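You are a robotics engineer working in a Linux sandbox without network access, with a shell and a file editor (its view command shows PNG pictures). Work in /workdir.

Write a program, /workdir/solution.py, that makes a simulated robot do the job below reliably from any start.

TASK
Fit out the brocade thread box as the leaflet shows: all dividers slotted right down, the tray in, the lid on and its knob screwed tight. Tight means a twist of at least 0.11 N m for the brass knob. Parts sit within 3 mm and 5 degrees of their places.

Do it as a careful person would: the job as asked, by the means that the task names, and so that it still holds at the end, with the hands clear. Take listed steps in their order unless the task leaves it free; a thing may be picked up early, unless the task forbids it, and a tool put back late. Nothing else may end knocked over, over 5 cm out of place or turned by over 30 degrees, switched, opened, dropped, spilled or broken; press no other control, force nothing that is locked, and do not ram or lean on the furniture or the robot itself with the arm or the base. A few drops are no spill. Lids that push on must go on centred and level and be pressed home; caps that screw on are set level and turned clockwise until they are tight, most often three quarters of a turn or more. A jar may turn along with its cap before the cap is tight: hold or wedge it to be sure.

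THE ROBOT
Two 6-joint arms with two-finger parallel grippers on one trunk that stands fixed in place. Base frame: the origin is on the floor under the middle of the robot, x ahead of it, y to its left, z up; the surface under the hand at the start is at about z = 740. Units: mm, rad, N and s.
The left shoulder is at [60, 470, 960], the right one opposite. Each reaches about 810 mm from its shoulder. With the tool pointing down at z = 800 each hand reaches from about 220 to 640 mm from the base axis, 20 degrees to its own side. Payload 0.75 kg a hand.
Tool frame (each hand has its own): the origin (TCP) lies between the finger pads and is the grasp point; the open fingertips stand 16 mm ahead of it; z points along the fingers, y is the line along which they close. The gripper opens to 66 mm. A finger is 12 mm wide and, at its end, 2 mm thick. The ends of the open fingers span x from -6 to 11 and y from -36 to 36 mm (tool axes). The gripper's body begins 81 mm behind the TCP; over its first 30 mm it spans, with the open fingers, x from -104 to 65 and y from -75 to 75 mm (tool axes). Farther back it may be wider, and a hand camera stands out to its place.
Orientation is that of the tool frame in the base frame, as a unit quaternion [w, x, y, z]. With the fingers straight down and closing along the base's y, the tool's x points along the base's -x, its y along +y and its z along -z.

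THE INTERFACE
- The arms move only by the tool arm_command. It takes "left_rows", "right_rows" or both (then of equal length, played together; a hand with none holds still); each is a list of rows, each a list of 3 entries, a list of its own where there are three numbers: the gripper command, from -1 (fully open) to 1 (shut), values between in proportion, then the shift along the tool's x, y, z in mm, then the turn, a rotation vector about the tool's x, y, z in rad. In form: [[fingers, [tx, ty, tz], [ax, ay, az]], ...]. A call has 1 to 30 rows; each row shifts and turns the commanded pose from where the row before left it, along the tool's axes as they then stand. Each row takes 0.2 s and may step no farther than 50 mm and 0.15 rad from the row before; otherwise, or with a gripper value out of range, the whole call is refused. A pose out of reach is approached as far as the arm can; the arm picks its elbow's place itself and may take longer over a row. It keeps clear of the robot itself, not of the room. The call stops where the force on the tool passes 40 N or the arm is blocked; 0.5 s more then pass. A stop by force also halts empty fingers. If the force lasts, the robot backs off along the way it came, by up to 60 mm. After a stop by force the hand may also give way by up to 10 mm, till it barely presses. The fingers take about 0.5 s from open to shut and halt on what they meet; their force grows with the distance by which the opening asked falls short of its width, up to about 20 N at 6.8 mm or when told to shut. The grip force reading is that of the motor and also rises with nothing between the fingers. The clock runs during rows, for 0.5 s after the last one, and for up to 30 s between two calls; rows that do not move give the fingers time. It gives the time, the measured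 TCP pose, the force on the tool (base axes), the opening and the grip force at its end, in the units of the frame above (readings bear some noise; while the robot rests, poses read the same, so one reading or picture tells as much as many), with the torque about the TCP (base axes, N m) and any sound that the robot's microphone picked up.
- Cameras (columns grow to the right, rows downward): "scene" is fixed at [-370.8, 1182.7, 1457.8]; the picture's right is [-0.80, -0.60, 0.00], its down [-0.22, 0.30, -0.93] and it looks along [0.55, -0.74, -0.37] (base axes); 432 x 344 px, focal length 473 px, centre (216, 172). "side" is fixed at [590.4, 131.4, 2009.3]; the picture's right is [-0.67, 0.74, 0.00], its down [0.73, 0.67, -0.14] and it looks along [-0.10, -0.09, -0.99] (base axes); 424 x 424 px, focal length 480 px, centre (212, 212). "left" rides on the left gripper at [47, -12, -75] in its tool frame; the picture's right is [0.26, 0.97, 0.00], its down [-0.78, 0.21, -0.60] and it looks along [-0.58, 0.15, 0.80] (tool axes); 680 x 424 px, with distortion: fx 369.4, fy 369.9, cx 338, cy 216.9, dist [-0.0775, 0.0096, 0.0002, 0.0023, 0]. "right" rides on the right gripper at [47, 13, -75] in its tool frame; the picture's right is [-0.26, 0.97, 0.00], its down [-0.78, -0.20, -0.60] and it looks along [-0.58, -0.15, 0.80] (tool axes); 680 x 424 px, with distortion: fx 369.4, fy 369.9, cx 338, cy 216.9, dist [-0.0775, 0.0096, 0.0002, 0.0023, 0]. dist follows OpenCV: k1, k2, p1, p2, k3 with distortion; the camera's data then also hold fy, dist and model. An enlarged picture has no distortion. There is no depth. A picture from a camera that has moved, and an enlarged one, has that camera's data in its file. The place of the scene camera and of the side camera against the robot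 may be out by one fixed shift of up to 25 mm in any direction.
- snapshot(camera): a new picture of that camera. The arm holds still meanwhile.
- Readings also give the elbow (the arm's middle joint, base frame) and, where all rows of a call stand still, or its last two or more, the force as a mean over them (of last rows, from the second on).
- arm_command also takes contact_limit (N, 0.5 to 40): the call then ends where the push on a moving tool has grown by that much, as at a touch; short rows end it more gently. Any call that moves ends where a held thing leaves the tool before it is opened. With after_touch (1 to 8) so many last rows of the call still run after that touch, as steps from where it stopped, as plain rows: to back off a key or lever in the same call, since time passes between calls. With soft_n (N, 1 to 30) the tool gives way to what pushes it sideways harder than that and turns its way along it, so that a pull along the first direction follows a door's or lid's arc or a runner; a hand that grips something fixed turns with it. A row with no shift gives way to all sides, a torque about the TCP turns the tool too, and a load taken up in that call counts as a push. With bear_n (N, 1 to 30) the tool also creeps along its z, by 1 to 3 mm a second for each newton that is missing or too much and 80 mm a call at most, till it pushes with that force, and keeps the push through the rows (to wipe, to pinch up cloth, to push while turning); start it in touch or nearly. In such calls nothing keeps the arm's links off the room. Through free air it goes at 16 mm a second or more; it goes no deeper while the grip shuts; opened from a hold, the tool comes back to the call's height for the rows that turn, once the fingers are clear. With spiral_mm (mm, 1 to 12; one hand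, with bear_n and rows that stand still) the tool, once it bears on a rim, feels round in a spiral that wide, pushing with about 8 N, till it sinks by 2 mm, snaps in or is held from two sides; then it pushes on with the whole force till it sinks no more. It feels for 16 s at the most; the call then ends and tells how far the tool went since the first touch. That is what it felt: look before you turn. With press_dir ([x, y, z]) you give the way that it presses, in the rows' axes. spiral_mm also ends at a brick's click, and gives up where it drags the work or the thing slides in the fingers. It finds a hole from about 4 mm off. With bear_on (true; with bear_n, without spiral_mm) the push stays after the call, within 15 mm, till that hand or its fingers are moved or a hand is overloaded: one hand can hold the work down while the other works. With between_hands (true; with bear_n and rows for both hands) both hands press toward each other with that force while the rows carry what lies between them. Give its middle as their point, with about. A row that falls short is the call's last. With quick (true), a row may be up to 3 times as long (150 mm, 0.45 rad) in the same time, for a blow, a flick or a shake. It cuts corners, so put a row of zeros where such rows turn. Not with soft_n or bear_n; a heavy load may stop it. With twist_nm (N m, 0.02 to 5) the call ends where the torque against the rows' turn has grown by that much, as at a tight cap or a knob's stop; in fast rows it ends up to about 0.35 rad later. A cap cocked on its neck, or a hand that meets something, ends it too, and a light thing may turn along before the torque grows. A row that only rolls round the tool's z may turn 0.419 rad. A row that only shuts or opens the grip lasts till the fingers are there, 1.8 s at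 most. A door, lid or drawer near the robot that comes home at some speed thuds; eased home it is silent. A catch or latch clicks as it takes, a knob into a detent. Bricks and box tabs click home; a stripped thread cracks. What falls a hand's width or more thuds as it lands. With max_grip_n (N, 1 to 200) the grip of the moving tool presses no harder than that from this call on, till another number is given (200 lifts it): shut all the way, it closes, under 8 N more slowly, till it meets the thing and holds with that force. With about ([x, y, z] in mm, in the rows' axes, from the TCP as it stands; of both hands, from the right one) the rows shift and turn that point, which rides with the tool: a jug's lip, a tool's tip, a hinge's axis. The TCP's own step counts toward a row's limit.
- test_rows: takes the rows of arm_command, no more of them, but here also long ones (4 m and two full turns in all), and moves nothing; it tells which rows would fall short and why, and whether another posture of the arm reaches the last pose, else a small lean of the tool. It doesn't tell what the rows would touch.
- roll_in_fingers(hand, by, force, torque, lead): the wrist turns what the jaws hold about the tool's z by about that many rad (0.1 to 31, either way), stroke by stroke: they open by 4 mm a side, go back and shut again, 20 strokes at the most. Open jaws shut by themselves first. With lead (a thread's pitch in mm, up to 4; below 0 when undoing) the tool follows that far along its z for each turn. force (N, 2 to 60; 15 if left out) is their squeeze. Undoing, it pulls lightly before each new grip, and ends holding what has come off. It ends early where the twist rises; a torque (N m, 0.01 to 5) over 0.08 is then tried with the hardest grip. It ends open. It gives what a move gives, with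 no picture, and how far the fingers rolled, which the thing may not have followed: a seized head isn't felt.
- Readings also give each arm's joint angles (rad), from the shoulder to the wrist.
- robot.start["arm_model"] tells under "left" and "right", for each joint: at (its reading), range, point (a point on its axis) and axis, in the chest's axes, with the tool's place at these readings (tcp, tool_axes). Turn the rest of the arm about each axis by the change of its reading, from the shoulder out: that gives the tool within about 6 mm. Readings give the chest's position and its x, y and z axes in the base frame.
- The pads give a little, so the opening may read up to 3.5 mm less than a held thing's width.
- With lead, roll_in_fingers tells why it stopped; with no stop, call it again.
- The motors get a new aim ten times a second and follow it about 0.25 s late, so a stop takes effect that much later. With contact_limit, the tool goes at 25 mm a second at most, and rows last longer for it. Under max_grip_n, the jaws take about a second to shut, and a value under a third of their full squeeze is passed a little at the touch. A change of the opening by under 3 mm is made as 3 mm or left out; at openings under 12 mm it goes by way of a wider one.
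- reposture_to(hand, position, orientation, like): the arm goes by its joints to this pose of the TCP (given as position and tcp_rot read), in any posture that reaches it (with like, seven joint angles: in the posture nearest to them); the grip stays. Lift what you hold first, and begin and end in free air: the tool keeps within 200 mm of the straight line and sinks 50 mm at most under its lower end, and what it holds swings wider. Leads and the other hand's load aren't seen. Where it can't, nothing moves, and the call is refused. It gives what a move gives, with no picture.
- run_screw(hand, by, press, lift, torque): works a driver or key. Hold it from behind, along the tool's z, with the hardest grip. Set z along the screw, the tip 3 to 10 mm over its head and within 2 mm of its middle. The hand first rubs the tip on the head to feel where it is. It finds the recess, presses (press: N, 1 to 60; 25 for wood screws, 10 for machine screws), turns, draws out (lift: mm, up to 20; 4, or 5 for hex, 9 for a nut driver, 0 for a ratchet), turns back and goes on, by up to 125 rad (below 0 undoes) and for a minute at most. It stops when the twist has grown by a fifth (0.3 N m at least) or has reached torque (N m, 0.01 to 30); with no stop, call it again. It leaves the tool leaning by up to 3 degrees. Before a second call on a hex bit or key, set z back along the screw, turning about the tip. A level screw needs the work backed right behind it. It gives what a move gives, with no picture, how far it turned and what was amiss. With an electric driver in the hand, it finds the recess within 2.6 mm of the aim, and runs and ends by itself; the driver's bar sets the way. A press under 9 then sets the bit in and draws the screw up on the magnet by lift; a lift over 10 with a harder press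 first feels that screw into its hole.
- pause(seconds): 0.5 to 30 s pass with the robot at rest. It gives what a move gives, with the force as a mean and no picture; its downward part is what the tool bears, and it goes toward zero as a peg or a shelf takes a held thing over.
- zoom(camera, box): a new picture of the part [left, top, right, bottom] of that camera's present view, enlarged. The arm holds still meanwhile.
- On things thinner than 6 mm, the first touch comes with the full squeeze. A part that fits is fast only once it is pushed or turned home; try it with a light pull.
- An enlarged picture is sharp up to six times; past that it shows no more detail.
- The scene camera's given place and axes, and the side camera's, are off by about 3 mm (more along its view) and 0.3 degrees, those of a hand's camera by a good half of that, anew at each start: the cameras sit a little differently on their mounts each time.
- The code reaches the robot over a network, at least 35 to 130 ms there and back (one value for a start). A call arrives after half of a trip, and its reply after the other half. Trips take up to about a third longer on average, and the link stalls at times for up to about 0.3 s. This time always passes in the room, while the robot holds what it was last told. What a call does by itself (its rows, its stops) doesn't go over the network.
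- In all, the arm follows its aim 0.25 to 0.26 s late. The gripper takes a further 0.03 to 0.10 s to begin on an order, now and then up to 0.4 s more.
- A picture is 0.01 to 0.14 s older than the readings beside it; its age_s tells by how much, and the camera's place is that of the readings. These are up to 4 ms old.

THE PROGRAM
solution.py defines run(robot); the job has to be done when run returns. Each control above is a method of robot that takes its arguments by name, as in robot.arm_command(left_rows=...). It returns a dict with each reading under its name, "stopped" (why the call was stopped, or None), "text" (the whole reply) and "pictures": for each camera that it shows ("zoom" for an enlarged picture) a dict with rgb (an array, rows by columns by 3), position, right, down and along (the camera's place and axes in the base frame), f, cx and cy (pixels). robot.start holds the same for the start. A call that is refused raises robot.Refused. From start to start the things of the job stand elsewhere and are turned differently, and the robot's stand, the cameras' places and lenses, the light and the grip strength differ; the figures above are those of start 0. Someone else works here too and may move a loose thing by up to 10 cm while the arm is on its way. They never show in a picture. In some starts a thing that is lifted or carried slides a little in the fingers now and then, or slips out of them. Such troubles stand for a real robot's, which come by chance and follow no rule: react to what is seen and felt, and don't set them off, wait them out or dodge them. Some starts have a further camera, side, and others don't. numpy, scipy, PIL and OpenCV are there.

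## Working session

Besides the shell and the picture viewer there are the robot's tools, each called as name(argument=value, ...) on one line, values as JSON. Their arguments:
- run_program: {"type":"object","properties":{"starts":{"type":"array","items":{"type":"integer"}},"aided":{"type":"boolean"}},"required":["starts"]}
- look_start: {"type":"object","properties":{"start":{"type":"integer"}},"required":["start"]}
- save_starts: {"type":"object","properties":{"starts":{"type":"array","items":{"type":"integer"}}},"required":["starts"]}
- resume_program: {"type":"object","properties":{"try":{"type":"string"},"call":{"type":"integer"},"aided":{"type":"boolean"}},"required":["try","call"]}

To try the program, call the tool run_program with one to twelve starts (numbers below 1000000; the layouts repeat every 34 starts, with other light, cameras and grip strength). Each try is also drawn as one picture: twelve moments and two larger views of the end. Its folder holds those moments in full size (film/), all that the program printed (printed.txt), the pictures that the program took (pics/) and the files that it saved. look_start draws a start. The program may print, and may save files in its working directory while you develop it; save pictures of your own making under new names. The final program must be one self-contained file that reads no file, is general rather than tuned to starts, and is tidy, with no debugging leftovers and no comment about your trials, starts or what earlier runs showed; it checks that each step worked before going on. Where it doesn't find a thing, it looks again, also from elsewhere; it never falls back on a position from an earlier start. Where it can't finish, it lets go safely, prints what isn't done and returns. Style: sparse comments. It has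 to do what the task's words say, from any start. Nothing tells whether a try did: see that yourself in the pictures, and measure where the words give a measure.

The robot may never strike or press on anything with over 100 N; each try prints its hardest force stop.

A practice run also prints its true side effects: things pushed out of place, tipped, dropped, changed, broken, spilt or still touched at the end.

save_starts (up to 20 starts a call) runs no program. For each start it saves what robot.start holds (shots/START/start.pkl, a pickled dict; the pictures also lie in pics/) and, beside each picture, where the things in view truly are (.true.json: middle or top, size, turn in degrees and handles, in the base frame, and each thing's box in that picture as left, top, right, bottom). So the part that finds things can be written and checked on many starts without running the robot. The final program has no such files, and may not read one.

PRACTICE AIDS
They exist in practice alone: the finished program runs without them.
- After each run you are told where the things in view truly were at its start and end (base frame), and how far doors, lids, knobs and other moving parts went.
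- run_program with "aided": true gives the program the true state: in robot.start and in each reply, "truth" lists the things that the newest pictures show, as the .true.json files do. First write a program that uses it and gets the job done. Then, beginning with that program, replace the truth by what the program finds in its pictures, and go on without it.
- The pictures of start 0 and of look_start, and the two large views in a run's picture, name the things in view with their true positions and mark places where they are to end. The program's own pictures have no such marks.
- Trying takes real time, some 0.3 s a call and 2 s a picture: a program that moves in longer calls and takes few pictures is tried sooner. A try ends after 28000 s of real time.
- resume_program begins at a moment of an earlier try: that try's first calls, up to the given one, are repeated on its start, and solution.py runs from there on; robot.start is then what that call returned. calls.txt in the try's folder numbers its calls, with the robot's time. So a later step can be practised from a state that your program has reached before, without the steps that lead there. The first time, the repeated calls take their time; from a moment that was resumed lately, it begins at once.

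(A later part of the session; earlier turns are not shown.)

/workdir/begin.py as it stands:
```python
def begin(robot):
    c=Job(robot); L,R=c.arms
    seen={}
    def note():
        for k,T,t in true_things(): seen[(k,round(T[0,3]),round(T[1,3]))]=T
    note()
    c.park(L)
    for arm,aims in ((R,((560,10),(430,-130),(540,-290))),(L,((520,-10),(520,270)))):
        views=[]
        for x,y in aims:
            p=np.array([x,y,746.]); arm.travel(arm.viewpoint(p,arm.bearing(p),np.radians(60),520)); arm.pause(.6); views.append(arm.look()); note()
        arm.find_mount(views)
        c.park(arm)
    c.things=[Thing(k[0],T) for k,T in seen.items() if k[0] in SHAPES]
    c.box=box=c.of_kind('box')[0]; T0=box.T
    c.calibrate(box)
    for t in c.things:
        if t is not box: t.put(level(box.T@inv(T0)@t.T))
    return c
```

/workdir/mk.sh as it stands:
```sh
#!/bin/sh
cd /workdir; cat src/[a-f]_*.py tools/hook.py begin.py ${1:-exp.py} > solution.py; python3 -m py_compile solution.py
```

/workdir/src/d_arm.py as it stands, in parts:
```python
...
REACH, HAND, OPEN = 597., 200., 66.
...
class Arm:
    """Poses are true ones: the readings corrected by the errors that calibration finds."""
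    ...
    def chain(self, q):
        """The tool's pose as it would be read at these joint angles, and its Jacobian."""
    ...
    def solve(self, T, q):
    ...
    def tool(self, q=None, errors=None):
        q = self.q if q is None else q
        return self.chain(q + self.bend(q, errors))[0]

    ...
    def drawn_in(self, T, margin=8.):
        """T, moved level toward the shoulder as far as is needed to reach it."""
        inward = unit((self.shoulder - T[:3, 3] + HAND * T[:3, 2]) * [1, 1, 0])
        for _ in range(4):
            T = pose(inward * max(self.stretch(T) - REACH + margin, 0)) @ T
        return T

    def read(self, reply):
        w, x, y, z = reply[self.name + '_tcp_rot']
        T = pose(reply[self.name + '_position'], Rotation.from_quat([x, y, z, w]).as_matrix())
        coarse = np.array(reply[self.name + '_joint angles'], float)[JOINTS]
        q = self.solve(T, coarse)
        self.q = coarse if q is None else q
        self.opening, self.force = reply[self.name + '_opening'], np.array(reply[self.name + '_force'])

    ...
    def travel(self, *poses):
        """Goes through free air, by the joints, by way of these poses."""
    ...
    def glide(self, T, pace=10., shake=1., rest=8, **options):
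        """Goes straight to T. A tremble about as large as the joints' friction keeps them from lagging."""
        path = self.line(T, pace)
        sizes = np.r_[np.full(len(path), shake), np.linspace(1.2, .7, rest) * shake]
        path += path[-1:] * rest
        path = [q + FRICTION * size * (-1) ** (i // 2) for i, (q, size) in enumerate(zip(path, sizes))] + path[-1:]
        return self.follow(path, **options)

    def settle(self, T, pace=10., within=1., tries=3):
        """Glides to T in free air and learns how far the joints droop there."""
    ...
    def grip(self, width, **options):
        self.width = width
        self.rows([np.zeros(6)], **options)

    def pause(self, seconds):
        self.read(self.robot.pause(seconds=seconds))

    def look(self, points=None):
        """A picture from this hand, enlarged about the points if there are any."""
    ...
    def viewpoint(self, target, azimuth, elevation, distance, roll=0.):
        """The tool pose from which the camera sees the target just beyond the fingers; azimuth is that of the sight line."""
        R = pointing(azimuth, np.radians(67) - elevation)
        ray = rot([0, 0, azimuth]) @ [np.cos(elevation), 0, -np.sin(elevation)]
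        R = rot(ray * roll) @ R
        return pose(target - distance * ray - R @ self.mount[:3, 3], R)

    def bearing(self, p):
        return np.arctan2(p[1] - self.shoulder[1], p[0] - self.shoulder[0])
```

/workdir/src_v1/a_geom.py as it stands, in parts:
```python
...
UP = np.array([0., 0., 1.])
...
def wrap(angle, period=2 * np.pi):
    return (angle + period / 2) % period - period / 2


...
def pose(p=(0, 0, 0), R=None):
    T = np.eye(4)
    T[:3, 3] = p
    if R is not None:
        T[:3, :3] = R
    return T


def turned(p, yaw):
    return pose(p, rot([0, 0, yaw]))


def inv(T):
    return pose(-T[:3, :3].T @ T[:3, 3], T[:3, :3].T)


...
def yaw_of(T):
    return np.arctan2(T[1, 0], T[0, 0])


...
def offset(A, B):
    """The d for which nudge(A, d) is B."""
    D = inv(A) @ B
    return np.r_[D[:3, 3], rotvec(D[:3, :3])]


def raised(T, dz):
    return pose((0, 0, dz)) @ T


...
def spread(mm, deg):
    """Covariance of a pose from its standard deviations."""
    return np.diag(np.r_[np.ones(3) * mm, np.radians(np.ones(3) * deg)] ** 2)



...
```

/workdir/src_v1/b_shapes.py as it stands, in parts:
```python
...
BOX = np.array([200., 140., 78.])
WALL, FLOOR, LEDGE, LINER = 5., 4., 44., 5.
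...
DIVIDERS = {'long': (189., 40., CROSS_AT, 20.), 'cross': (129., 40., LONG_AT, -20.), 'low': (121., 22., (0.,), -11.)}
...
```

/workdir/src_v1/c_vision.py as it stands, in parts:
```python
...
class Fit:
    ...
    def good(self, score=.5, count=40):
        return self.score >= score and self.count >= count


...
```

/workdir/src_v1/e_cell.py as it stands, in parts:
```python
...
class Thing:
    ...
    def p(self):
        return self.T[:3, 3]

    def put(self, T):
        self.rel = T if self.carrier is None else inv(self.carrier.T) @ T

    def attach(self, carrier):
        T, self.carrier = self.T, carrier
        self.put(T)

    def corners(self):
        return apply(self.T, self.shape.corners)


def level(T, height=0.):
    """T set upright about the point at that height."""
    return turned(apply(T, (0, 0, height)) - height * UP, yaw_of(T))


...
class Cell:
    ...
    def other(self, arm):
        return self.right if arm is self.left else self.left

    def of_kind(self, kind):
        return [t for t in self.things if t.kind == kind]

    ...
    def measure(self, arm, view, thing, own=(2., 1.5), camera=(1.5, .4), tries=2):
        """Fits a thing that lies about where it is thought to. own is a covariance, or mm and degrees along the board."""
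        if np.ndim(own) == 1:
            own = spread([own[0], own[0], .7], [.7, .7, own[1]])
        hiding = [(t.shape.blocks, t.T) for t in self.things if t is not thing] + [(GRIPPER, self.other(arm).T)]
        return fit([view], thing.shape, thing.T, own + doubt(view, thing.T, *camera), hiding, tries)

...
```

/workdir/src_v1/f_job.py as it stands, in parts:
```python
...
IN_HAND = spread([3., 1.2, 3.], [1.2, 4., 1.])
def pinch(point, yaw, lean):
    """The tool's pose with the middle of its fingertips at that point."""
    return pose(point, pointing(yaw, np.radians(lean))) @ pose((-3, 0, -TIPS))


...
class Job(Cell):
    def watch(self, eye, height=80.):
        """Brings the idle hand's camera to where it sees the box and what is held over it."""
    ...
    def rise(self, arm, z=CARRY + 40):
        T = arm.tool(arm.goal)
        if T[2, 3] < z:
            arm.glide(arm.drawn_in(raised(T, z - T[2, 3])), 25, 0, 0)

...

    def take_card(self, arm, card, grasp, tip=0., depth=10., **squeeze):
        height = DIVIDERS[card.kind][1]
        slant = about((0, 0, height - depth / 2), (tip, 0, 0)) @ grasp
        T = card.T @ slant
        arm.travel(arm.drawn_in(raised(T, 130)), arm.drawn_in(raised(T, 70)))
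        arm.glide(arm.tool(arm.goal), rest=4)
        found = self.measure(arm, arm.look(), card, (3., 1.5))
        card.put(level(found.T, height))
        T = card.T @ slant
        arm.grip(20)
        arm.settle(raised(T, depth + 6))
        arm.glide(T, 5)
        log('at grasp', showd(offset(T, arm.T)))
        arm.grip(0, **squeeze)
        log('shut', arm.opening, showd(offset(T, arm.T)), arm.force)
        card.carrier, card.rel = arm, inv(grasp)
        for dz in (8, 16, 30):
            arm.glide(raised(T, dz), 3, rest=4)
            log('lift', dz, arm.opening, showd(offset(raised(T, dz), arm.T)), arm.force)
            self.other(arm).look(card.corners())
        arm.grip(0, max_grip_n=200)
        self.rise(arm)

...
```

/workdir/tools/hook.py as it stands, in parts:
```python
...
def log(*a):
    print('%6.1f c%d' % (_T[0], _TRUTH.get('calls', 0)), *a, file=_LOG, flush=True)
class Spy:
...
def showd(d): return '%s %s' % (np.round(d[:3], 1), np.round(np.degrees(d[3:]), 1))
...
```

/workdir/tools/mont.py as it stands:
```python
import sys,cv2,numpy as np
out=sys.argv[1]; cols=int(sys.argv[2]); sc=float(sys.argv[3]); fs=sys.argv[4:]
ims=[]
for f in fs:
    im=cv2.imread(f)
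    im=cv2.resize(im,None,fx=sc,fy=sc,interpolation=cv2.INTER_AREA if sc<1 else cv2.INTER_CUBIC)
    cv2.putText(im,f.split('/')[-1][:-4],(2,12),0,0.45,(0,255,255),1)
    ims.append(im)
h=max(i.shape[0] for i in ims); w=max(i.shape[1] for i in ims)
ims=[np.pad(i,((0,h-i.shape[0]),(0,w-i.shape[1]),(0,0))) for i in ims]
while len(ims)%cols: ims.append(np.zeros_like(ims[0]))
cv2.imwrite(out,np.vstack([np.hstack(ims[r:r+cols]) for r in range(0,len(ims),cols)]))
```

```bash
cd /workdir && sed -n '/calib/,$p' runs/016_start28/log.txt | cut -c1-220
```

```text
  77.6 c49 calib [475.2  84.8 745.5] yaw -91.0 tilt 0.0 [0.8 1.1 0.4 0.7 1.3 1.4 0.4 0.6 0.7 0.5]
  77.6 c49    left [ 1.77 -0.03 -0.19 -2.24 -1.78  3.37 -0.18  0.06 -0.37 -0.08] [-0.17  0.02 -0.03] [ 0.07 -0.01  0.02]
  77.6 c49    right [-1.65  0.12 -0.08  2.08  2.62  1.83 -0.04  0.05 -0.04  0.02] [ 0.03 -0.02  0.  ] [0.18 0.03 0.02]
  83.9 c52   fit v016 box 0.92/281 [474.1  85.1 745.1] yaw -91.0 tilt 0.2 step [-0.2 -1.1 -0.5] [0.1 0.2 0. ] true [475.0, 90.0] 746.0 -90.0 0
  89.8 c55   fit v017 box 0.93/323 [475.5  84.4 744.9] yaw -91.2 tilt 0.1 step [ 0.4  0.3 -0.6] [-0.  -0.  -0.1] true [475.0, 90.0] 746.0 -90.0 0
  95.0 c58   fit v018 box 0.91/272 [475.5  85.3 745.1] yaw -91.2 tilt 0.2 step [-0.5  0.3 -0.4] [ 0.1  0.2 -0.1] true [475.0, 90.0] 746.0 -90.0 0
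  98.8 c61   fit v019 box 0.95/345 [474.4  85.7 744.5] yaw -91.0 tilt 0.2 step [-0.8 -0.8 -1.1] [-0.   0.2  0. ] true [475.0, 90.0] 746.0 -90.0 0
 105.2 c64   fit v020 box 0.91/337 [476.2  84.4 745.5] yaw -91.1 tilt 0.1 step [ 0.4  1.  -0.1] [ 0.1  0.1 -0. ] true [475.0, 90.0] 746.0 -90.0 0
 109.7 c67   fit v021 box 0.94/218 [474.8  85.1 744.7] yaw -91.1 tilt 0.1 step [-0.2 -0.4 -0.9] [ 0.1  0.1 -0. ] true [475.0, 90.0] 746.0 -90.0 0
 114.7 c68 calib [474.9  84.2 745.5] yaw -91.1 tilt 0.0 [0.8 1.2 0.5 0.6 1.3 1.4 0.3 0.6 0.5 0.9 1.1 0.6 0.7 0.8 0.7 0.5]
 114.7 c68    left [ 1.84  0.02 -0.25 -2.25 -1.79  3.42 -0.16  0.05 -0.35 -0.09] [-0.21  0.01 -0.  ] [ 0.07 -0.02  0.03]
 114.7 c68    right [-1.65  0.23 -0.23  2.03  2.79  1.77  0.1   0.03 -0.02 -0.  ] [-0.24 -0.08  0.06] [0.28 0.01 0.08]
 122.4 c71   fit v022 box 0.89/283 [475.1  84.1 745.4] yaw -91.0 tilt 0.1 step [ 0.1  0.2 -0.1] [ 0.1 -0.   0.1] true [475.0, 90.0] 746.0 -90.0 0
 128.9 c74   fit v023 long 0.51/81 [601.1 352.1 744.2] yaw -91.1 tilt 0.0 step [-10.2   1.1  -1.3] [-0. -0. -0.] true [595.0, 350.0] 746.0 -90.0 0
 142.3 c79 at grasp [0.7 0.5 1.2] [0.1 0.1 0. ]
 143.3 c80 shut 1.9 [0.7 0.  1.2] [0.2 0.1 0. ] [-2.5  0.3  0.1]
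 145.5 c81 lift 8 1.9 [ 1.  -1.   2.8] [ 0.3  0.1 -0. ] [ 1.1  0.5 -0.6]
 147.7 c83 lift 16 1.9 [ 0.9 -1.4  2.9] [ 0.3 -0.1 -0.4] [ 1.2 -0.5 -0.8]
 150.4 c85 lift 30 1.9 [ 0.9 -0.9  3. ] [ 0.3  0.2 -0.3] [ 0.6 -0.3 -2.1]
 161.7 c92   fit v027 box 0.81/200 [475.2  83.8 745.7] yaw -91.1 tilt 0.1 step [0.3 0.1 0.4] [-0.  -0.  -0.1] true [475.0, 90.0] 746.0 -90.0 0
 161.7 c92   fit v027 long 0.80/156 [498.2  74.4 835. ] yaw -90.5 tilt 0.2 step [9.6 1.9 0.7] [-0.1  0.   0.4] true [496.0, 79.0] 837.0 -90.0 0
 161.7 c92 hold [-19.8   1.9  45.7] [  -0.6 -170.    -0.1]
 161.7 c92 hover card in seat frame [ 9.1  1.8 85.2] [-0.3  0.   0.6] [-2.6  1.8 -1.8] 1.9
 164.6 c93 rim card in seat frame [-0.5 -0.4 77. ] [-0.3  0.1  0.2] [-1.3  0.9 -1.5] 1.9
 168.8 c94 entry card in seat frame [-1.   2.1 49.5] [ 0.4 -0.1  0.3] [-2.8  1.4 -0.2] 1.9
 168.8 c95   fit v028 box 0.85/233 [475.5  82.4 745.4] yaw -91.1 tilt 0.1 step [ 1.4  0.4 -0.3] [-0.1 -0.  -0. ] true [475.0, 89.0] 746.0 -90.0 0
 168.8 c95   fit v028 long 0.74/139 [499.4  81.6 802.7] yaw -90.7 tilt 8.4 step [2.7 0.7 3.4] [-0.4 -8.2  0.1] true [496.0, 88.0] 792.0 -90.0 9
 168.8 c95 hold [-23.1   2.7  42.8] [  -0.9 -178.2   -0.7]
 168.8 c95 entry seen card in seat frame [ 0.4  2.4 53.3] [ 0.1 -8.3  0.4] [-2.8  1.4 -0.2] 1.9
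 174.7 c97 entry set card in seat frame [-0.4 -0.8 42.1] [-0.3 -0.2  0. ] [-3.2  2.7 -1. ] 1.9
 177.7 c98 in card in seat frame [ 1.3  2.3 33.7] [ 0.4 -0.4  0. ] [ 1.9 -0.8  1.6] 1.9
 182.0 c99 down card in seat frame [ 3.9  3.8 12.6] [ 0.9 -0.7 -0.1] [-1.9  1.6 14.7] 1.9
 182.0 c100   fit v029 box 0.89/193 [478.1  74.8 745.4] yaw -90.5 tilt 0.1 step [7.6 2.8 0. ] [-0.1  0.1  0.6] true [478.0, 81.0] 746.0 -89.0 0
 182.0 c100   fit v029 long 0.71/86 [501.7  76.  766.5] yaw -90.4 tilt 13.6 step [2.  1.1 4.5] [ -1.5 -12.8   0.9] true [497.0, 81.0] 749.0 -91.0 15
 182.0 c100 hold [-25.3   3.9  38.4] [  2.3 169.    2.8]
 182.0 c100 down seen card in seat frame [-1.4  2.  17.1] [ -0.6 -13.6  -0. ] [-1.9  1.6 14.7] 1.9
 187.8 c105   fit v030 box 0.86/280 [476.6  75.3 745.6] yaw -89.9 tilt 0.0 step [-0.6 -1.5  0.1] [ 0.1 -0.   0.5] true [477.0, 81.0] 746.0 -89.0 0
 187.8 c105   fit v030 long 0.72/151 [501.7  79.6 764. ] yaw -89.1 tilt 13.0 step [-1.1  3.2  5.2] [-0.2  0.6  0.6] true [495.0, 82.0] 749.0 -91.0 16
 187.8 c105 hold [-4.2 25.  18.4] [ -1.3 -12.9   0.7]
 187.8 c105 left card in seat frame [-4.2  3.5 14.4] [ -1.3 -12.9   0.7] [ 0.8  0.  -2.1] 65.7
 193.2 c108   fit v031 long 0.55/103 [480.9 351.5 744.7] yaw -91.2 tilt 0.2 step [-7.4  1.  -0.8] [ 0.  -0.2 -0.1] true [475.0, 350.0] 746.0 -90.0 0
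 206.5 c113 at grasp [ 0.2 -0.7  0.8] [ 0.  -0.  -0.1]
 207.5 c114 shut 1.9 [ 0.2 -0.6  0.7] [ 0.  -0.  -0.1] [-0.6 -0.7  0.4]
 209.6 c115 lift 8 1.9 [-0.1  0.3 -0.2] [-0.  -0.1 -0.1] [1.1 0.4 0.2]
 211.9 c117 lift 16 1.9 [-0.5  1.4 -0.6] [-0.4 -0.2  0.1] [ 2.2 -0.5 -1.3]
 214.6 c119 lift 30 1.9 [0.8 0.  0.4] [-0.1 -0.4 -0.2] [ 0.2 -0.1 -0.9]
 226.1 c126   fit v035 box 0.89/245 [476.6  75.2 745.5] yaw -90.0 tilt 0.0 step [ 0.1 -0.1 -0. ] [-0.  0. -0.] true [477.0, 81.0] 746.0 -89.0 0
 226.1 c126   fit v035 long 0.63/122 [457.2  69.3 835.9] yaw -89.7 tilt 0.4 step [6.2 1.9 0.1] [-0.4 -0.   0.3] true [456.0, 73.0] 839.0 -89.0 0
 226.1 c126 hold [-16.4   1.9  45.7] [  -0.5 -170.    -0.6]
 226.1 c126 hover card in seat frame [ 5.9  2.1 86.3] [-0.4  0.2  0.2] [ 0.   0.2 -1. ] 1.9
 231.7 c128 rim card in seat frame [-0.8 -0.1 76.9] [-0.1  0.1 -0.2] [ 0.9 -1.2 -0.5] 1.9
 235.8 c129 entry card in seat frame [-0.   4.1 53.2] [ 0.8 -0.6  0.2] [-1.4  1.6  4. ] 1.9
 235.8 c130   fit v036 box 0.90/225 [477.   72.4 745.4] yaw -89.4 tilt 0.1 step [ 2.9  0.4 -0.1] [-0.  -0.   0.6] true [477.0, 78.0] 746.0 -88.0 0
 235.8 c130   fit v036 long 0.66/128 [459.   72.8 804.8] yaw -89.9 tilt 6.3 step [ 2.5 -0.1  2.1] [-0.1 -5.7 -0.1] true [457.0, 78.0] 797.0 -89.0 7
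 235.8 c130 hold [-19.2   1.8  44.1] [  -0.4 -175.7   -0.8]
 235.8 c130 entry seen card in seat frame [-0.6  3.5 55.4] [ 0.7 -6.2 -0.4] [-1.4  1.6  4. ] 1.9
 241.4 c132 entry set card in seat frame [ 0.1  5.6 51.7] [ 0.8 -0.7  0.1] [-2.7  2.5  9.4] 1.9
 244.4 c133 in card in seat frame [ 2.   6.5 46.6] [ 1.3 -1.2  0.2] [-1.2  3.5 20.3] 2.3
 248.6 c134 down card in seat frame [5.  4.4 4.5] [ 1.  -1.1  0.4] [ 2.1 -1.5 10.6] 0.0
 248.6 c135   fit v037 box 0.96/151 [477.9  69.2 745.3] yaw -88.5 tilt 0.1 step [ 3.2  0.9 -0.1] [ 0.  -0.1  0.8] true [478.0, 75.0] 746.0 -87.0 0
 248.6 c135   fit v037 long 0.11/15 [458.8  68.8 751.8] yaw -89.0 tilt 3.8 step [-1.7 -1.2 -2. ] [ 0.5 -2.3  0. ] true [497.0, 76.0] 749.0 -89.0 16
 248.6 c135 hold [-19.2   1.8  44.1] [  -0.4 -175.7   -0.8]
 248.6 c135 down seen card in seat frame [1.6 3.5 4.6] [ 1.  -1.1 -0.5] [ 2.1 -1.5 10.6] 0.0
 254.1 c140   fit v038 box 0.85/251 [471.9  71.  745.6] yaw -87.4 tilt 0.0 step [-2.  -5.9  0.3] [-0.   0.1  1.1] true [472.0, 77.0] 746.0 -86.0 0
 254.1 c140   fit v038 long 0.08/10 [446.5  73.3 742.6] yaw -86.2 tilt 0.8 step [-0.9 -0.7  0.4] [ 0.1 -0.9  2. ] true [491.0, 78.0] 749.0 -88.0 16
 254.1 c140 hold [ -2.5 -24.6  -3.4] [ 0.   0.2 -0.8]
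 254.1 c140 left card in seat frame [-2.5 -3.1 -7.4] [ 0.   0.2 -0.8] [ 0.4  0.6 -1.8] 65.4
 259.5 c143   fit v039 cross 0.69/77 [560.7 341.6 745.6] yaw -91.1 tilt 0.1 step [1.  0.9 0.1] [ 0.   0.1 -0.1] true [555.0, 350.0] 746.0 -90.0 0
 272.7 c148 at grasp [-0.5 -0.8  1.1] [-0.1  0.2 -0.1]
 273.7 c149 shut 1.9 [-0.5 -0.7  1. ] [-0.1  0.2 -0.2] [-1.5  0.6  0.5]
 275.9 c150 lift 8 1.9 [ 0.  -1.2  1. ] [ 0.1  0.  -0.1] [-1.5 -0.2 -0.8]
 278.1 c152 lift 16 1.9 [-1.  -0.3  1.5] [-0.1  0.2 -0.1] [ 1.9 -0.7 -0.8]
 280.8 c154 lift 30 1.9 [ 0.2 -0.9  2.7] [ 0.1  0.3 -0.3] [ 3.   0.1 -0.3]
 293.4 c161   fit v043 box 0.90/181 [472.   70.9 745.5] yaw -87.4 tilt 0.1 step [ 0.1  0.  -0.1] [ 0.  -0.1 -0. ] true [472.0, 77.0] 746.0 -86.0 0
 293.4 c161   fit v043 cross 0.81/47 [474.   23.3 838.9] yaw 2.4 tilt 0.2 step [0.4 0.3 1. ] [-0.  -0.2 -0.3] true [474.0, 29.0] 840.0 4.0 0
 293.4 c161 hold [12.9  0.3 41.2] [   0.4 -162.2   -0.1]
 293.4 c161 hover card in seat frame [-0.2 -0.8 89.3] [-0.   0.  -0.2] [ 1.5 -0.2 -0.4] 1.9
 301.4 c164 rim card in seat frame [ 0.4  0.7 76.5] [0.1 0.  0.1] [-1.8  2.  -0.2] 1.9
 305.6 c165 entry card in seat frame [ 3.9 -6.6 67.5] [-1.7 -1.5  0.1] [-4.5  2.9 11.5] 2.3
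 305.6 c166   fit v044 box 0.94/166 [475.1  67.7 745.2] yaw -87.3 tilt 0.2 step [ 3.3  3.  -0.3] [-0.  -0.   0.1] true [475.0, 74.0] 746.0 -86.0 0
 305.6 c166   fit v044 cross 0.70/36 [481.8  17.8 817.6] yaw 3.4 tilt 8.9 step [ 3.4 -0.   0.4] [ 1.  -7.3  0.5] true [479.0, 24.0] 808.0 5.0 10
 305.6 c166 hold [ 9.5  0.2 41.9] [  -0.1 -169.5    1.4]
 305.6 c166 entry seen card in seat frame [ 4.3 -3.3 68.3] [-0.7 -8.9  0.6] [-4.5  2.9 11.5] 2.3
 311.3 c168 entry set card in seat frame [ 3.4 -6.8 60. ] [-1.9 -1.4 -0.1] [ 2.3 -4.2 14.2] 1.9
 314.3 c169 in card in seat frame [ 5.1 -7.7 54.7] [-2.  -1.7 -0.1] [-0.4 -1.5 26.4] 1.9
 316.2 c170 STOPPED arm_command stopped in row 7 (left hand): the force on the tool passed its limit at 40 N (the readings are from after the stop); the commanded pose is now the measured one
 316.2 c170 TEXT arm_command stops so far: 1, the hardest at 40 N | stopped in row 7 (left hand): the force on the tool passed its limit at 40 N (the readings are from after the stop); the commanded pose is now the measu
 316.2 c170 down card in seat frame [  6.2 -10.4  53.3] [-2.7 -2.3 -0.3] [ 2.1 -2.7  4.7] 2.3
 316.2 c171   fit v045 box 0.92/173 [479.9  62.8 745.7] yaw -87.0 tilt 0.1 step [5.1 4.5 0.5] [0.  0.1 0.3] true [480.0, 69.0] 746.0 -86.0 0
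 316.2 c171   fit v045 cross 0.73/48 [488.1  11.7 807.3] yaw 3.3 tilt 10.6 step [4.3 0.4 4.6] [ 0.6 -8.2  0.4] true [485.0, 18.0] 795.0 4.0 13
 316.2 c171 hold [ 4.4  0.6 38.2] [  -0.6 -177.7    2.5]
 316.2 c171 down seen card in seat frame [ 5.5 -4.6 57.6] [ -2.2 -10.4   0. ] [ 2.1 -2.7  4.7] 2.3
 317.3 c172 TEXT arm_command stops so far: 1, the hardest at 40 N
 319.3 c173 TEXT arm_command stops so far: 1, the hardest at 40 N
 320.5 c174 TEXT arm_command stops so far: 1, the hardest at 40 N
 321.4 c175 TEXT arm_command stops so far: 1, the hardest at 40 N
 321.4 c176   fit v046 box 0.87/212 [479.9  62.9 745.5] yaw -87.0 tilt 0.1 step [-0.1  0.  -0.2] [ 0. -0.  0.] true [480.0, 69.0] 746.0 -86.0 0
 321.4 c176   fit v046 cross 0.29/51 [484.6  16.7 808.2] yaw 4.8 tilt 10.9 step [-2.3  4.8  1.1] [ 1.5 -0.6  1.5] true [485.0, 40.0] 795.0 5.0 87
 321.4 c176 hold [51.4  4.7 62.2] [ 6.6 -9.7 89.8]
 321.4 c176 left card in seat frame [ 4.7 -4.4 58.2] [ -2.  -10.4   0.1] [ 6.5 -7.  -0.4] 65.7
 326.6 c177 TEXT arm_command stops so far: 1, the hardest at 40 N
 328.4 c178 TEXT arm_command stops so far: 1, the hardest at 40 N
 328.4 c179   fit v047 cross 0.69/78 [440.4 343.6 745.6] yaw -91.1 tilt 0.2 step [1.3 0.7 0.1] [ 0.2  0.  -0.1] true [435.0, 350.0] 746.0 -90.0 0
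 329.6 c180 TEXT arm_command stops so far: 1, the hardest at 40 N
 333.1 c181 TEXT arm_command stops so far: 1, the hardest at 40 N
 335.7 c182 TEXT arm_command stops so far: 1, the hardest at 40 N
 338.3 c183 TEXT arm_command stops so far: 1, the hardest at 40 N
 341.4 c184 TEXT arm_command stops so far: 1, the hardest at 40 N
 341.4 c184 at grasp [-0.6 -1.8  0.7] [ 0.2 -0.   0.2]
 342.4 c185 TEXT arm_command stops so far: 1, the hardest at 40 N
 342.4 c185 shut 1.9 [-0.3 -0.3 -0.2] [-0.1  0.1 -0. ] [1.3 0.2 0.3]
 344.6 c186 TEXT arm_command stops so far: 1, the hardest at 40 N
 344.6 c186 lift 8 1.9 [ 0.4 -0.2  0.6] [-0.  -0.1  0.2] [ 1.7 -0.7 -0.9]
 346.9 c188 TEXT arm_command stops so far: 1, the hardest at 40 N
 346.9 c188 lift 16 1.9 [ 0.9 -0.3 -0.3] [ 0.  -0.   0.1] [ 2.3  0.4 -0.6]
 349.5 c190 TEXT arm_command stops so far: 1, the hardest at 40 N
 349.5 c190 lift 30 1.9 [ 0.7 -0.3  0.3] [-0.  -0.  -0.2] [ 1.3 -0.3 -1.4]
 350.4 c192 TEXT arm_command stops so far: 1, the hardest at 40 N
 352.0 c193 TEXT arm_command stops so far: 1, the hardest at 40 N
 356.6 c194 TEXT arm_command stops so far: 1, the hardest at 40 N
 359.8 c195 TEXT arm_command stops so far: 1, the hardest at 40 N
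 362.5 c196 TEXT arm_command stops so far: 1, the hardest at 40 N
 362.5 c197   fit v051 box 0.88/204 [480.1  62.5 745.8] yaw -87.1 tilt 0.1 step [0.5 0.2 0.3] [-0.   0.1 -0.1] true [481.0, 69.0] 746.0 -86.0 0
 362.5 c197   fit v051 cross 0.77/88 [478.7  62.7 835.2] yaw 3.1 tilt 0.2 step [0.1 0.3 0.7] [0.  0.1 0.1] true [479.0, 68.0] 836.0 4.0 0
 362.5 c197 hold [13.3  0.3 41.3] [  -0.2 -161.9    0.1]
 362.5 c197 hover card in seat frame [-1.6  0.3 85.5] [-0.2 -0.   0.2] [ 1.5 -2.5  0.4] 1.9
 365.3 c198 TEXT arm_command stops so far: 1, the hardest at 40 N
 365.3 c198 rim card in seat frame [-0.2 -0.  78.7] [-0.2 -0.1  0.1] [ 2.4 -0.9  0. ] 1.9
 369.5 c199 TEXT arm_command stops so far: 1, the hardest at 40 N
 369.5 c199 entry card in seat frame [ 0.5  0.6 48.8] [-0.2 -0.2 -0.3] [-2.4  2.2 -0.9] 1.9
 369.5 c200   fit v052 box 0.92/185 [480.   62.4 745.7] yaw -87.1 tilt 0.1 step [ 0.1 -0.1 -0.1] [ 0.  -0.1 -0.1] true [480.0, 69.0] 746.0 -86.0 0
 369.5 c200   fit v052 cross 0.32/22 [480.5  63.  797.9] yaw 2.7 tilt 0.9 step [-0.2 -0.1 -0.6] [-0.  -0.7  0.1] true [480.0, 69.0] 798.0 4.0 1
 369.5 c200 hold [13.3  0.3 41.3] [  -0.2 -161.9    0.1]
 369.5 c200 entry seen card in seat frame [ 0.6  0.6 48.9] [-0.2 -0.2 -0.2] [-2.4  2.2 -0.9] 1.9
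 372.2 c201 TEXT arm_command stops so far: 1, the hardest at 40 N
 374.8 c202 TEXT arm_command stops so far: 1, the hardest at 40 N
 374.8 c202 entry set card in seat frame [ 1.  -0.1 43. ] [-0.1 -0.1  0.1] [0.2 0.  0.2] 1.9
 377.8 c203 TEXT arm_command stops so far: 1, the hardest at 40 N
 377.8 c203 in card in seat frame [ 3.2 -2.6 42.4] [-0.6 -1.  -0.2] [-1.4  1.7 10.8] 2.3
 382.0 c204 TEXT arm_command stops so far: 1, the hardest at 40 N
 382.0 c204 down card in seat frame [ 11.7 -10.2  32.8] [-2.4 -2.9 -0.4] [-5.8  6.9 22.1] 2.3
 382.0 c205   fit v053 box 0.95/188 [487.7  54.5 745.4] yaw -86.8 tilt 0.1 step [ 8.2  7.2 -0.2] [-0.  -0.   0.3] true [488.0, 61.0] 746.0 -86.0 0
 382.0 c205   fit v053 cross 0.00/0 [492.3  52.9 782.5] yaw 2.6 tilt 3.8 step [0. 0. 0.] [0. 0. 0.] true [488.0, 59.0] 791.0 4.0 2
 382.0 c205 hold [13.3  0.3 41.3] [  -0.2 -161.9    0.1]
 382.0 c205 down seen card in seat frame [ 4.5 -2.  33. ] [-2.4 -3.  -0.7] [-5.8  6.9 22.1] 2.3
 383.0 c206 TEXT arm_command stops so far: 1, the hardest at 40 N
 384.9 c207 TEXT arm_command stops so far: 1, the hardest at 40 N
 386.1 c208 TEXT arm_command stops so far: 1, the hardest at 40 N
 387.5 c209 TEXT arm_command stops so far: 1, the hardest at 40 N
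 387.5 c210   fit v054 box 0.84/243 [483.3  58.8 745.8] yaw -85.9 tilt 0.1 step [-4.5 -4.1  0.4] [0.  0.1 0.9] true [484.0, 65.0] 746.0 -85.0 0
 387.5 c210   fit v054 cross 0.05/8 [480.1  63.4 759.4] yaw 4.2 tilt 1.5 step [-0.6  0.5 -0.1] [-0.  -0.2  0.3] true [484.0, 67.0] 791.0 0.0 4
 387.5 c210 hold [-4.3 -2.2 13.7] [ 0.2 -1.5 89.8]
 387.5 c210 left card in seat frame [-2.2  4.3  9.7] [-0.9 -1.1 -0.2] [ 0.1 -0.5 -2.4] 65.7
 392.9 c211 TEXT arm_command stops so far: 1, the hardest at 40 N
 394.8 c212 TEXT arm_command stops so far: 1, the hardest at 40 N
 394.8 c213   fit v055 cross 0.64/69 [361.  344.3 745.8] yaw -91.1 tilt 0.0 step [2.1 1.3 0.3] [ 0.  -0.  -0.1] true [356.0, 349.0] 746.0 -90.0 0
 395.9 c214 TEXT arm_command stops so far: 1, the hardest at 40 N
 399.5 c215 TEXT arm_command stops so far: 1, the hardest at 40 N
 402.0 c216 TEXT arm_command stops so far: 1, the hardest at 40 N
 405.2 c217 TEXT arm_command stops so far: 1, the hardest at 40 N
 405.2 c217 at grasp [ 0.2 -0.7  0.9] [ 0.  -0.1  0.2]
 406.2 c218 TEXT arm_command stops so far: 1, the hardest at 40 N
 406.2 c218 shut 1.9 [ 0.1 -0.6  0.9] [ 0.  -0.1  0.1] [-0.8  0.3  0.4]
 408.4 c219 TEXT arm_command stops so far: 1, the hardest at 40 N
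 408.4 c219 lift 8 1.9 [0.5 0.  1.7] [-0.1 -0.1  0.1] [ 1.  0. -1.]
 410.6 c221 TEXT arm_command stops so far: 1, the hardest at 40 N
 410.6 c221 lift 16 1.9 [-0.5  1.9  0.9] [ 0.1 -0.2  0.4] [ 0.7 -0.7 -1.1]
 413.3 c223 TEXT arm_command stops so far: 1, the hardest at 40 N
 413.3 c223 lift 30 1.9 [ 0.2  0.1 -0.3] [-0.1  0.1  0.3] [-0.7  0.7  0.1]
 414.2 c225 TEXT arm_command stops so far: 1, the hardest at 40 N
 415.8 c226 TEXT arm_command stops so far: 1, the hardest at 40 N
 420.3 c227 TEXT arm_command stops so far: 1, the hardest at 40 N
 423.5 c228 TEXT arm_command stops so far: 1, the hardest at 40 N
 426.1 c229 TEXT arm_command stops so far: 1, the hardest at 40 N
 426.1 c230   fit v059 box 0.92/218 [483.3  58.7 745.6] yaw -85.9 tilt 0.1 step [ 0.1  0.  -0.3] [-0.  -0.1  0. ] true [484.0, 65.0] 746.0 -85.0 0
 426.1 c230   fit v059 cross 0.76/100 [479.4 106.9 833.9] yaw 4.3 tilt 0.7 step [-0.4  0.7  0.5] [0.1 0.3 0.1] true [478.0, 112.0] 835.0 5.0 0
 426.1 c230 hold [13.7  0.7 41.4] [  -0.1 -161.7    0.2]
 426.1 c230 hover card in seat frame [-0.6  1.3 84.4] [0.3 0.6 0.2] [-0.5 -0.8 -0.5] 1.9
 428.9 c231 TEXT arm_command stops so far: 1, the hardest at 40 N
 428.9 c231 rim card in seat frame [ 0.1 -0.4 78.2] [-0.1 -0.1 -0.3] [ 2.8 -2.8 -0.7] 1.9
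 433.0 c232 TEXT arm_command stops so far: 1, the hardest at 40 N
 433.0 c232 entry card in seat frame [-0.6  0.2 44.4] [-0.   0.1 -0.2] [ 0.7 -0.1  0.3] 1.9
 433.0 c233   fit v060 box 0.94/208 [482.8  58.8 745.5] yaw -85.6 tilt 0.1 step [-0.2 -0.6 -0. ] [ 0.  -0.   0.2] true [483.0, 65.0] 746.0 -85.0 0
 433.0 c233   fit v060 cross 0.72/77 [479.8 105.6 793.8] yaw 3.8 tilt 0.4 step [ 0.4 -0.2 -0.1] [ 0.  -0.6 -0.2] true [478.0, 111.0] 795.0 5.0 1
 433.0 c233 hold [13.4  0.5 41.6] [   0.1 -162.3    0.2]
 433.0 c233 entry seen card in seat frame [ 0.5 -0.2 44.3] [-0.  -0.5 -0.6] [ 0.7 -0.1  0.3] 1.9
 435.9 c234 TEXT arm_command stops so far: 1, the hardest at 40 N
 438.4 c235 TEXT arm_command stops so far: 1, the hardest at 40 N
 438.4 c235 entry set card in seat frame [ 0.2 -0.8 42.7] [-0.  -0.1 -0.3] [-0.1  0.   0.3] 1.9
 441.5 c236 TEXT arm_command stops so far: 1, the hardest at 40 N
 441.5 c236 in card in seat frame [ 2.5 -3.3 42.1] [-0.6 -1.  -0.3] [-4.   3.6  7.5] 2.3
 445.7 c237 TEXT arm_command stops so far: 1, the hardest at 40 N
 445.7 c237 down card in seat frame [ 11.9 -11.2  38.4] [-2.5 -3.3 -0.9] [-10.9   9.2  29.2] 2.3
 445.7 c238   fit v061 box 0.94/215 [490.9  51.5 745.3] yaw -85.6 tilt 0.2 step [ 7.9  7.5 -0.3] [-0.  -0.   0.1] true [491.0, 58.0] 746.0 -85.0 0
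 445.7 c238   fit v061 cross 0.61/47 [489.5  97.1 790.1] yaw 3.6 tilt 1.8 step [-2.2  1.6  2.5] [0.9 4.  0.2] true [487.0, 102.0] 792.0 5.0 1
 445.7 c238 hold [14.7  2.2 38.6] [   0.  -158.3    1.6]
 445.7 c238 down seen card in seat frame [ 2.  -1.5 40.9] [-1.5  0.6 -0.8] [-10.9   9.2  29.2] 2.3
 446.9 c239 TEXT arm_command stops so far: 1, the hardest at 40 N
 448.6 c240 TEXT arm_command stops so far: 1, the hardest at 40 N
 449.8 c241 TEXT arm_command stops so far: 1, the hardest at 40 N
 451.2 c242 TEXT arm_command stops so far: 1, the hardest at 40 N
 451.2 c243   fit v062 box 0.84/284 [486.4  56.  745.8] yaw -84.1 tilt 0.1 step [-4.8 -4.1  0.5] [0.1 0.1 1.5] true [487.0, 62.0] 746.0 -83.0 0
 451.2 c243   fit v062 cross 0.06/11 [476.6 105.  763.1] yaw 5.9 tilt 2.6 step [-0.2 -1.  -1. ] [0.6 0.2 0.1] true [481.0, 110.0] 791.0 8.0 5
 451.2 c243 hold [-50.8  -4.5  18.3] [-2.   1.7 89.9]
 451.2 c243 left card in seat frame [-4.5  3.8 14.3] [-0.1  2.4 -0.1] [ 0.3 -0.6 -2.8] 65.7
```

View /workdir/runs/016_start28/film.png

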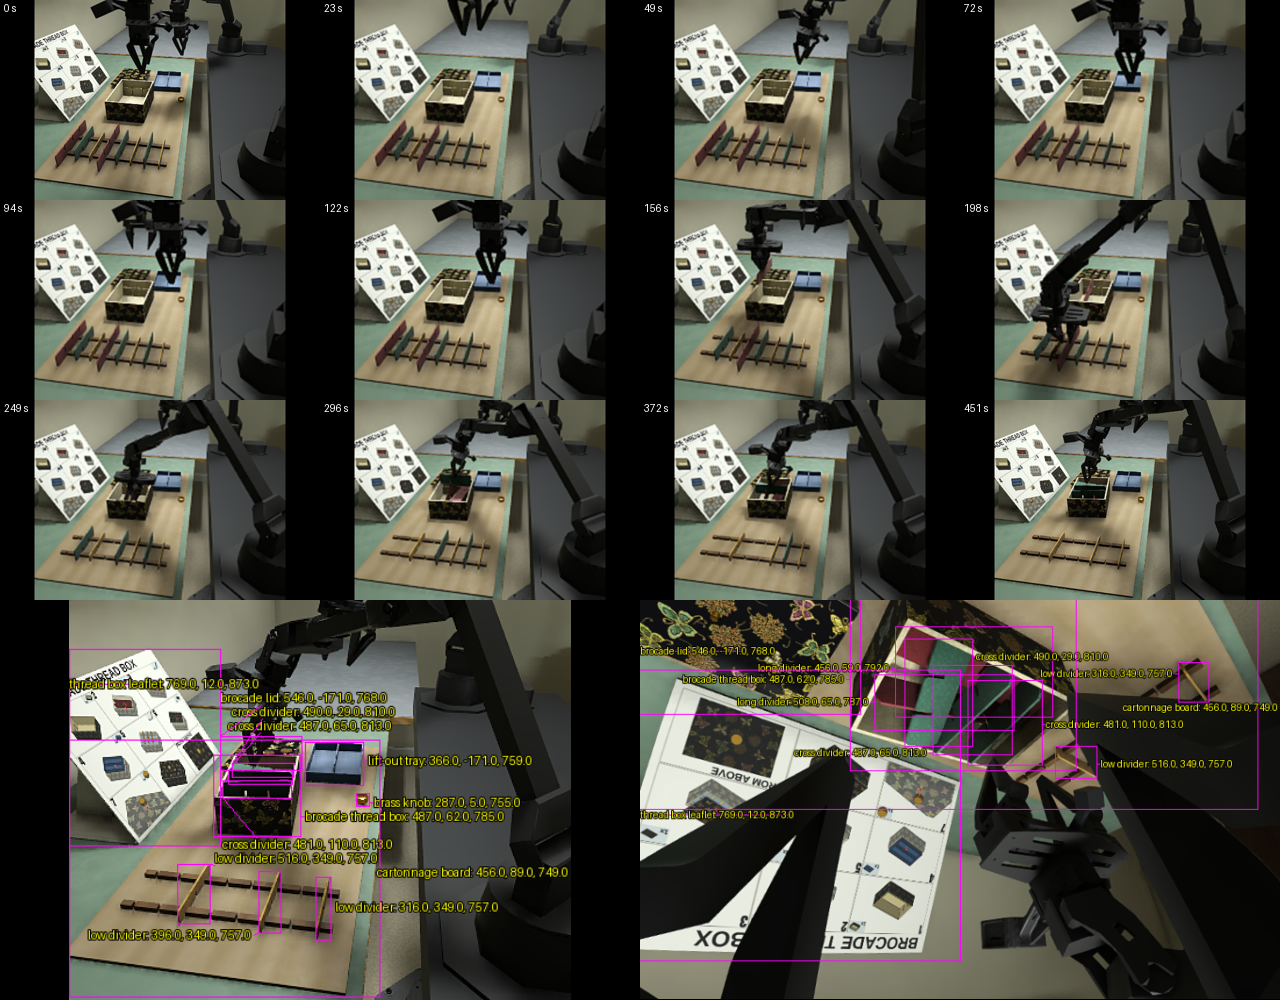

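```bash
cd /workdir && sed -i "s/extra = \[l for l in r\['text'\].split('\\\\n') if not l.startswith(('t:', 'left', 'right', 'chest'))/extra = [l for l in r['text'].split('\\\\n') if not l.startswith(('t:', 'left', 'right', 'chest', 'stops so far', 'stopped in'))/" tools/hook.py && grep -n "extra =" tools/hook.py; rm -f /tmp/m.png; r=runs/016_start28; python3 tools/mont.py /tmp/m.png 2 1 $r/v023.jpg $r/v027.jpg $r/v028.jpg $r/v039.jpg
```

```text
22:            extra = [l for l in r['text'].split('\n') if not l.startswith(('t:', 'left', 'right', 'chest', 'stops so far', 'stopped in')) and l.strip()]
```

View /tmp/m.png

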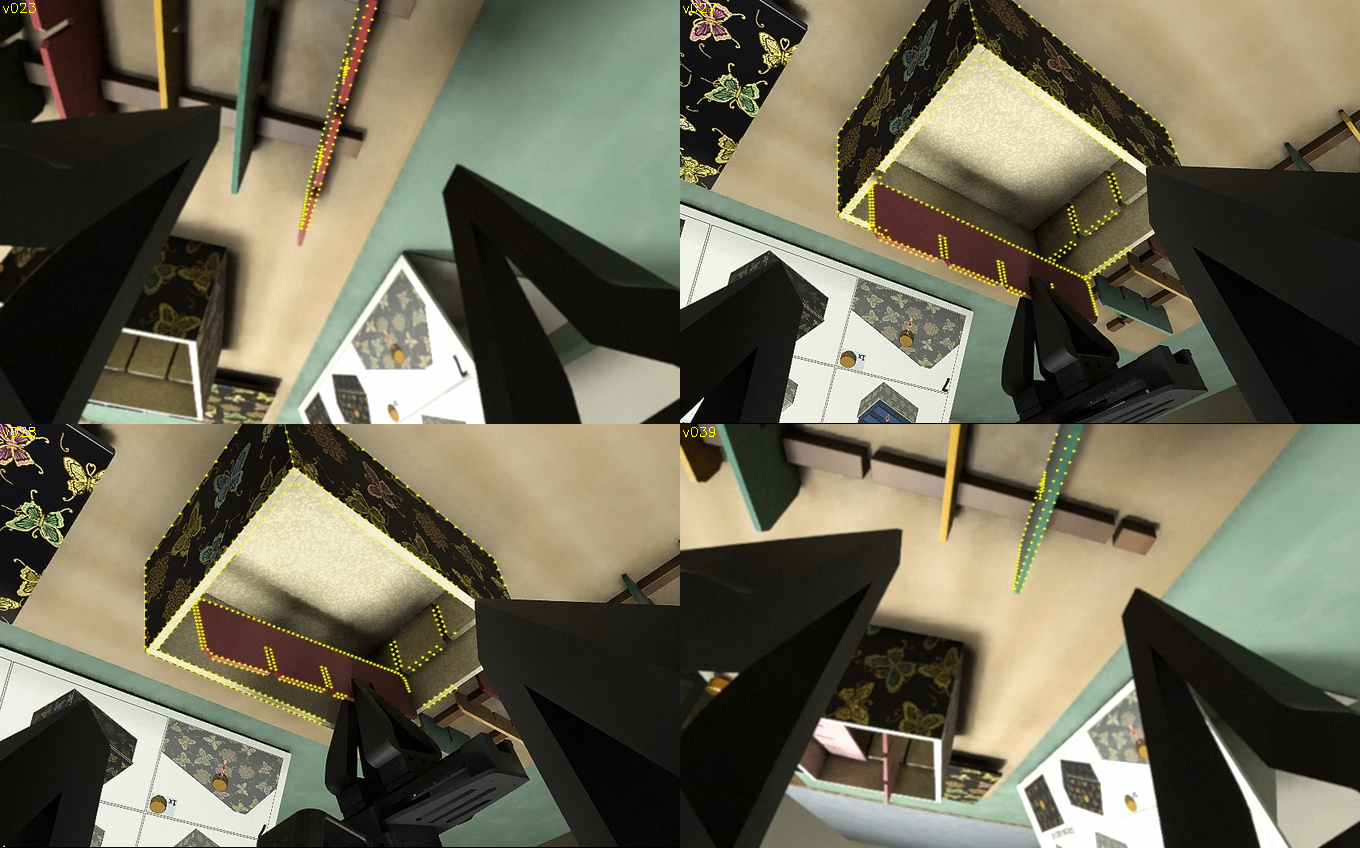

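```bash
cd /workdir && python3 - <<'E'
s=open('src/f_job.py').read()
s=s[:s.index('    def take_card')]
s+='''    def take_card(self, arm, card, grasp, depth):
        height = DIVIDERS[card.kind][1]
        T = card.T @ grasp
        way = yaw_of(T) + np.pi
        way += np.sign(wrap(arm.bearing(card.p) - way)) * np.radians(50)
        arm.travel(arm.drawn_in(arm.viewpoint(card.p + height / 2 * UP, way, np.radians(55), 270)))
        arm.pause(.6)
        found = self.measure(arm, arm.look(), card, (3., 1.5))
        card.put(level(found.T, height))
        T = card.T @ grasp
        arm.travel(arm.drawn_in(raised(T, depth + 40)))
        arm.grip(16)
        arm.settle(raised(T, depth + 6))
        arm.glide(T, 6)
        log('at grasp', showd(offset(T, arm.T)))
        arm.grip(0)
        log('shut', arm.opening, showd(offset(T, arm.T)), arm.force)
        card.carrier, card.rel = arm, inv(grasp)
        arm.glide(raised(T, 20), 4, rest=4)
        log('lift', arm.opening, showd(offset(raised(T, 20), arm.T)), arm.force)
        self.rise(arm)

    def sight(self, eye, part, own=IN_HAND):
        view = eye.look(np.vstack([self.box.corners(), part.corners()]))
        found = self.measure(eye, view, self.box, (2.5, 1.5), (1., .3))
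        if found.good(.5, 100):
            self.box.put(found.T)
        found = self.measure(eye, view, part, own, (.3, .1))
        if found.good(.45, 30):
            part.put(found.T)
        log('hold', showd(offset(pose(), part.rel)))

    def slot_in(self, arm, card, seat, entry, skew, release):
        eye, box = self.other(arm), self.box

        def at(z, yaw=0.):
            return box.T @ raised(seat, z - seat[2, 3]) @ turned((0, 0, 0), np.radians(yaw)) @ inv(card.rel)

        def tell(s):
            log(s, 'card in seat frame', showd(offset(box.T @ seat, card.T)), arm.force, arm.opening)
        arm.travel(arm.drawn_in(at(BOX[2] + 50, skew)))
        arm.settle(at(BOX[2] + 12, skew), tries=2)
        self.sight(eye, card)
        tell('hover')
        arm.settle(at(BOX[2] + 4, skew), tries=1)
        tell('rim')
        arm.settle(at(LEDGE + 7, skew), 5)
        tell('entry')
        self.sight(eye, card)
        tell('entry seen')
        arm.glide(at(LEDGE + 5), 8)
        tell('square')
        self.sight(eye, card)
        tell('square seen')
        arm.glide(at(entry - 12), 3, rest=4)
        tell('in')
        if not release:
            arm.glide(at(seat[2, 3]), 4)
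            tell('down')
        self.sight(eye, card)
        tell('down seen')
        arm.grip(14)
        card.attach(box)
        card.rel = seat
        arm.glide(arm.drawn_in(raised(arm.tool(arm.goal), 70), 0), 12, 0, 0)
        arm.grip(OPEN)
        self.rise(arm)
        self.sight(eye, card, spread([1, 1, 8], [1, 1, 1]))
        tell('left')
'''
open('src/f_job.py','w').write(s)
s=open('tools/hook.py').read()
s+='''_rows = Arm.rows; _JL = []
def _r(self, rows, **o):
    r = _rows(self, rows, **o)
    _JL.append((self.name, self.solve(self.aim, self.q), self.q, self.chain(self.q)[1], r[self.name + '_force'], r[self.name + '_ft_torque'], r['stopped'], len(rows)))
    _pk.dump(_JL, open('joints.pkl', 'wb'))
    return r
Arm.rows = _r
'''
s=s.replace("'stops so far', 'stopped in'","'arm_command stops so far', 'stops so far', 'stopped in'")
open('tools/hook.py','w').write(s)
E
cat > exp.py <<'E'
def run(robot):
    c=begin(Spy(robot)); L,R=c.arms; box=c.box
    c.watch(R); f=c.measure(R,R.look(),box,(6,5)); box.put(f.T)
    longs=sorted(c.of_kind('long'),key=lambda t:-t.p[0])
    for card,y,rel in zip(longs,(21.5,-21.5),(1,0)):
        G=pinch((3,0,40-32),0,12)
        c.take_card(L,card,G,32)
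        c.slot_in(L,card,pose((0,y,FLOOR)),LEDGE,14,rel)
    cross=sorted(c.of_kind('cross'),key=lambda t:-t.p[0])
    for card,x,rel in zip(cross,(47,0,-47),(1,0,1)):
        G=pinch((6,0,40-30),0,18)
        c.take_card(L,card,G,30)
        c.slot_in(L,card,turned((x,0,FLOOR),np.pi/2),24,-17,rel)
E
./mk.sh
```

```text
(no output)
```

run_program(starts=[28], aided=true)

```text
start 28: the program ran to its end; ended at 420 s after 217 calls; force stops 0; side effects: none; picture: runs/017_start28/film.png
truly, at the start (base frame, mm): low divider middle [315.0, 350.0, 757.0], turned -90.0 degrees; cross divider middle [355.0, 350.0, 766.0], turned -90.0 degrees; low divider middle [395.0, 350.0, 757.0], turned -90.0 degrees; cross divider middle [435.0, 350.0, 766.0], turned -90.0 degrees; long divider middle [475.0, 350.0, 766.0], turned -90.0 degrees; low divider middle [515.0, 350.0, 757.0], turned -90.0 degrees; cross divider middle [555.0, 350.0, 766.0], turned -90.0 degrees; long divider middle [595.0, 350.0, 766.0], turned -90.0 degrees; lift-out tray middle [365.0, -170.0, 759.0], turned -87.0 degrees; brocade lid middle [545.0, -170.0, 768.0], turned -92.0 degrees; brass knob middle [286.0, 6.0, 755.0], turned -95.0 degrees; brocade thread box middle [475.0, 90.0, 785.0], turned -90.0 degrees; cartonnage board middle [455.0, 90.0, 749.0], turned -90.0 degrees
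truly, at the end (base frame, mm): low divider middle [324.0, 351.0, 757.0], turned -91.0 degrees; cross divider middle [488.0, 123.0, 770.0], turned -3.0 degrees; low divider middle [404.0, 350.0, 757.0], turned -91.0 degrees; cross divider middle [485.0, 76.0, 770.0], turned -3.0 degrees; long divider middle [464.0, 77.0, 770.0], turned -93.0 degrees; low divider middle [524.0, 349.0, 757.0], turned -91.0 degrees; cross divider middle [483.0, 30.0, 801.0], turned -2.0 degrees; long divider middle [507.0, 75.0, 770.0], turned -93.0 degrees; lift-out tray middle [367.0, -169.0, 759.0], turned -88.0 degrees; brocade lid middle [547.0, -171.0, 768.0], turned -93.0 degrees; brass knob middle [290.0, 7.0, 755.0], turned -96.0 degrees; brocade thread box middle [485.0, 77.0, 785.0], turned -93.0 degrees; cartonnage board middle [460.0, 90.0, 749.0], turned -91.0 degrees; thread box leaflet middle [769.0, 12.0, 873.0], turned -91.0 degrees
```

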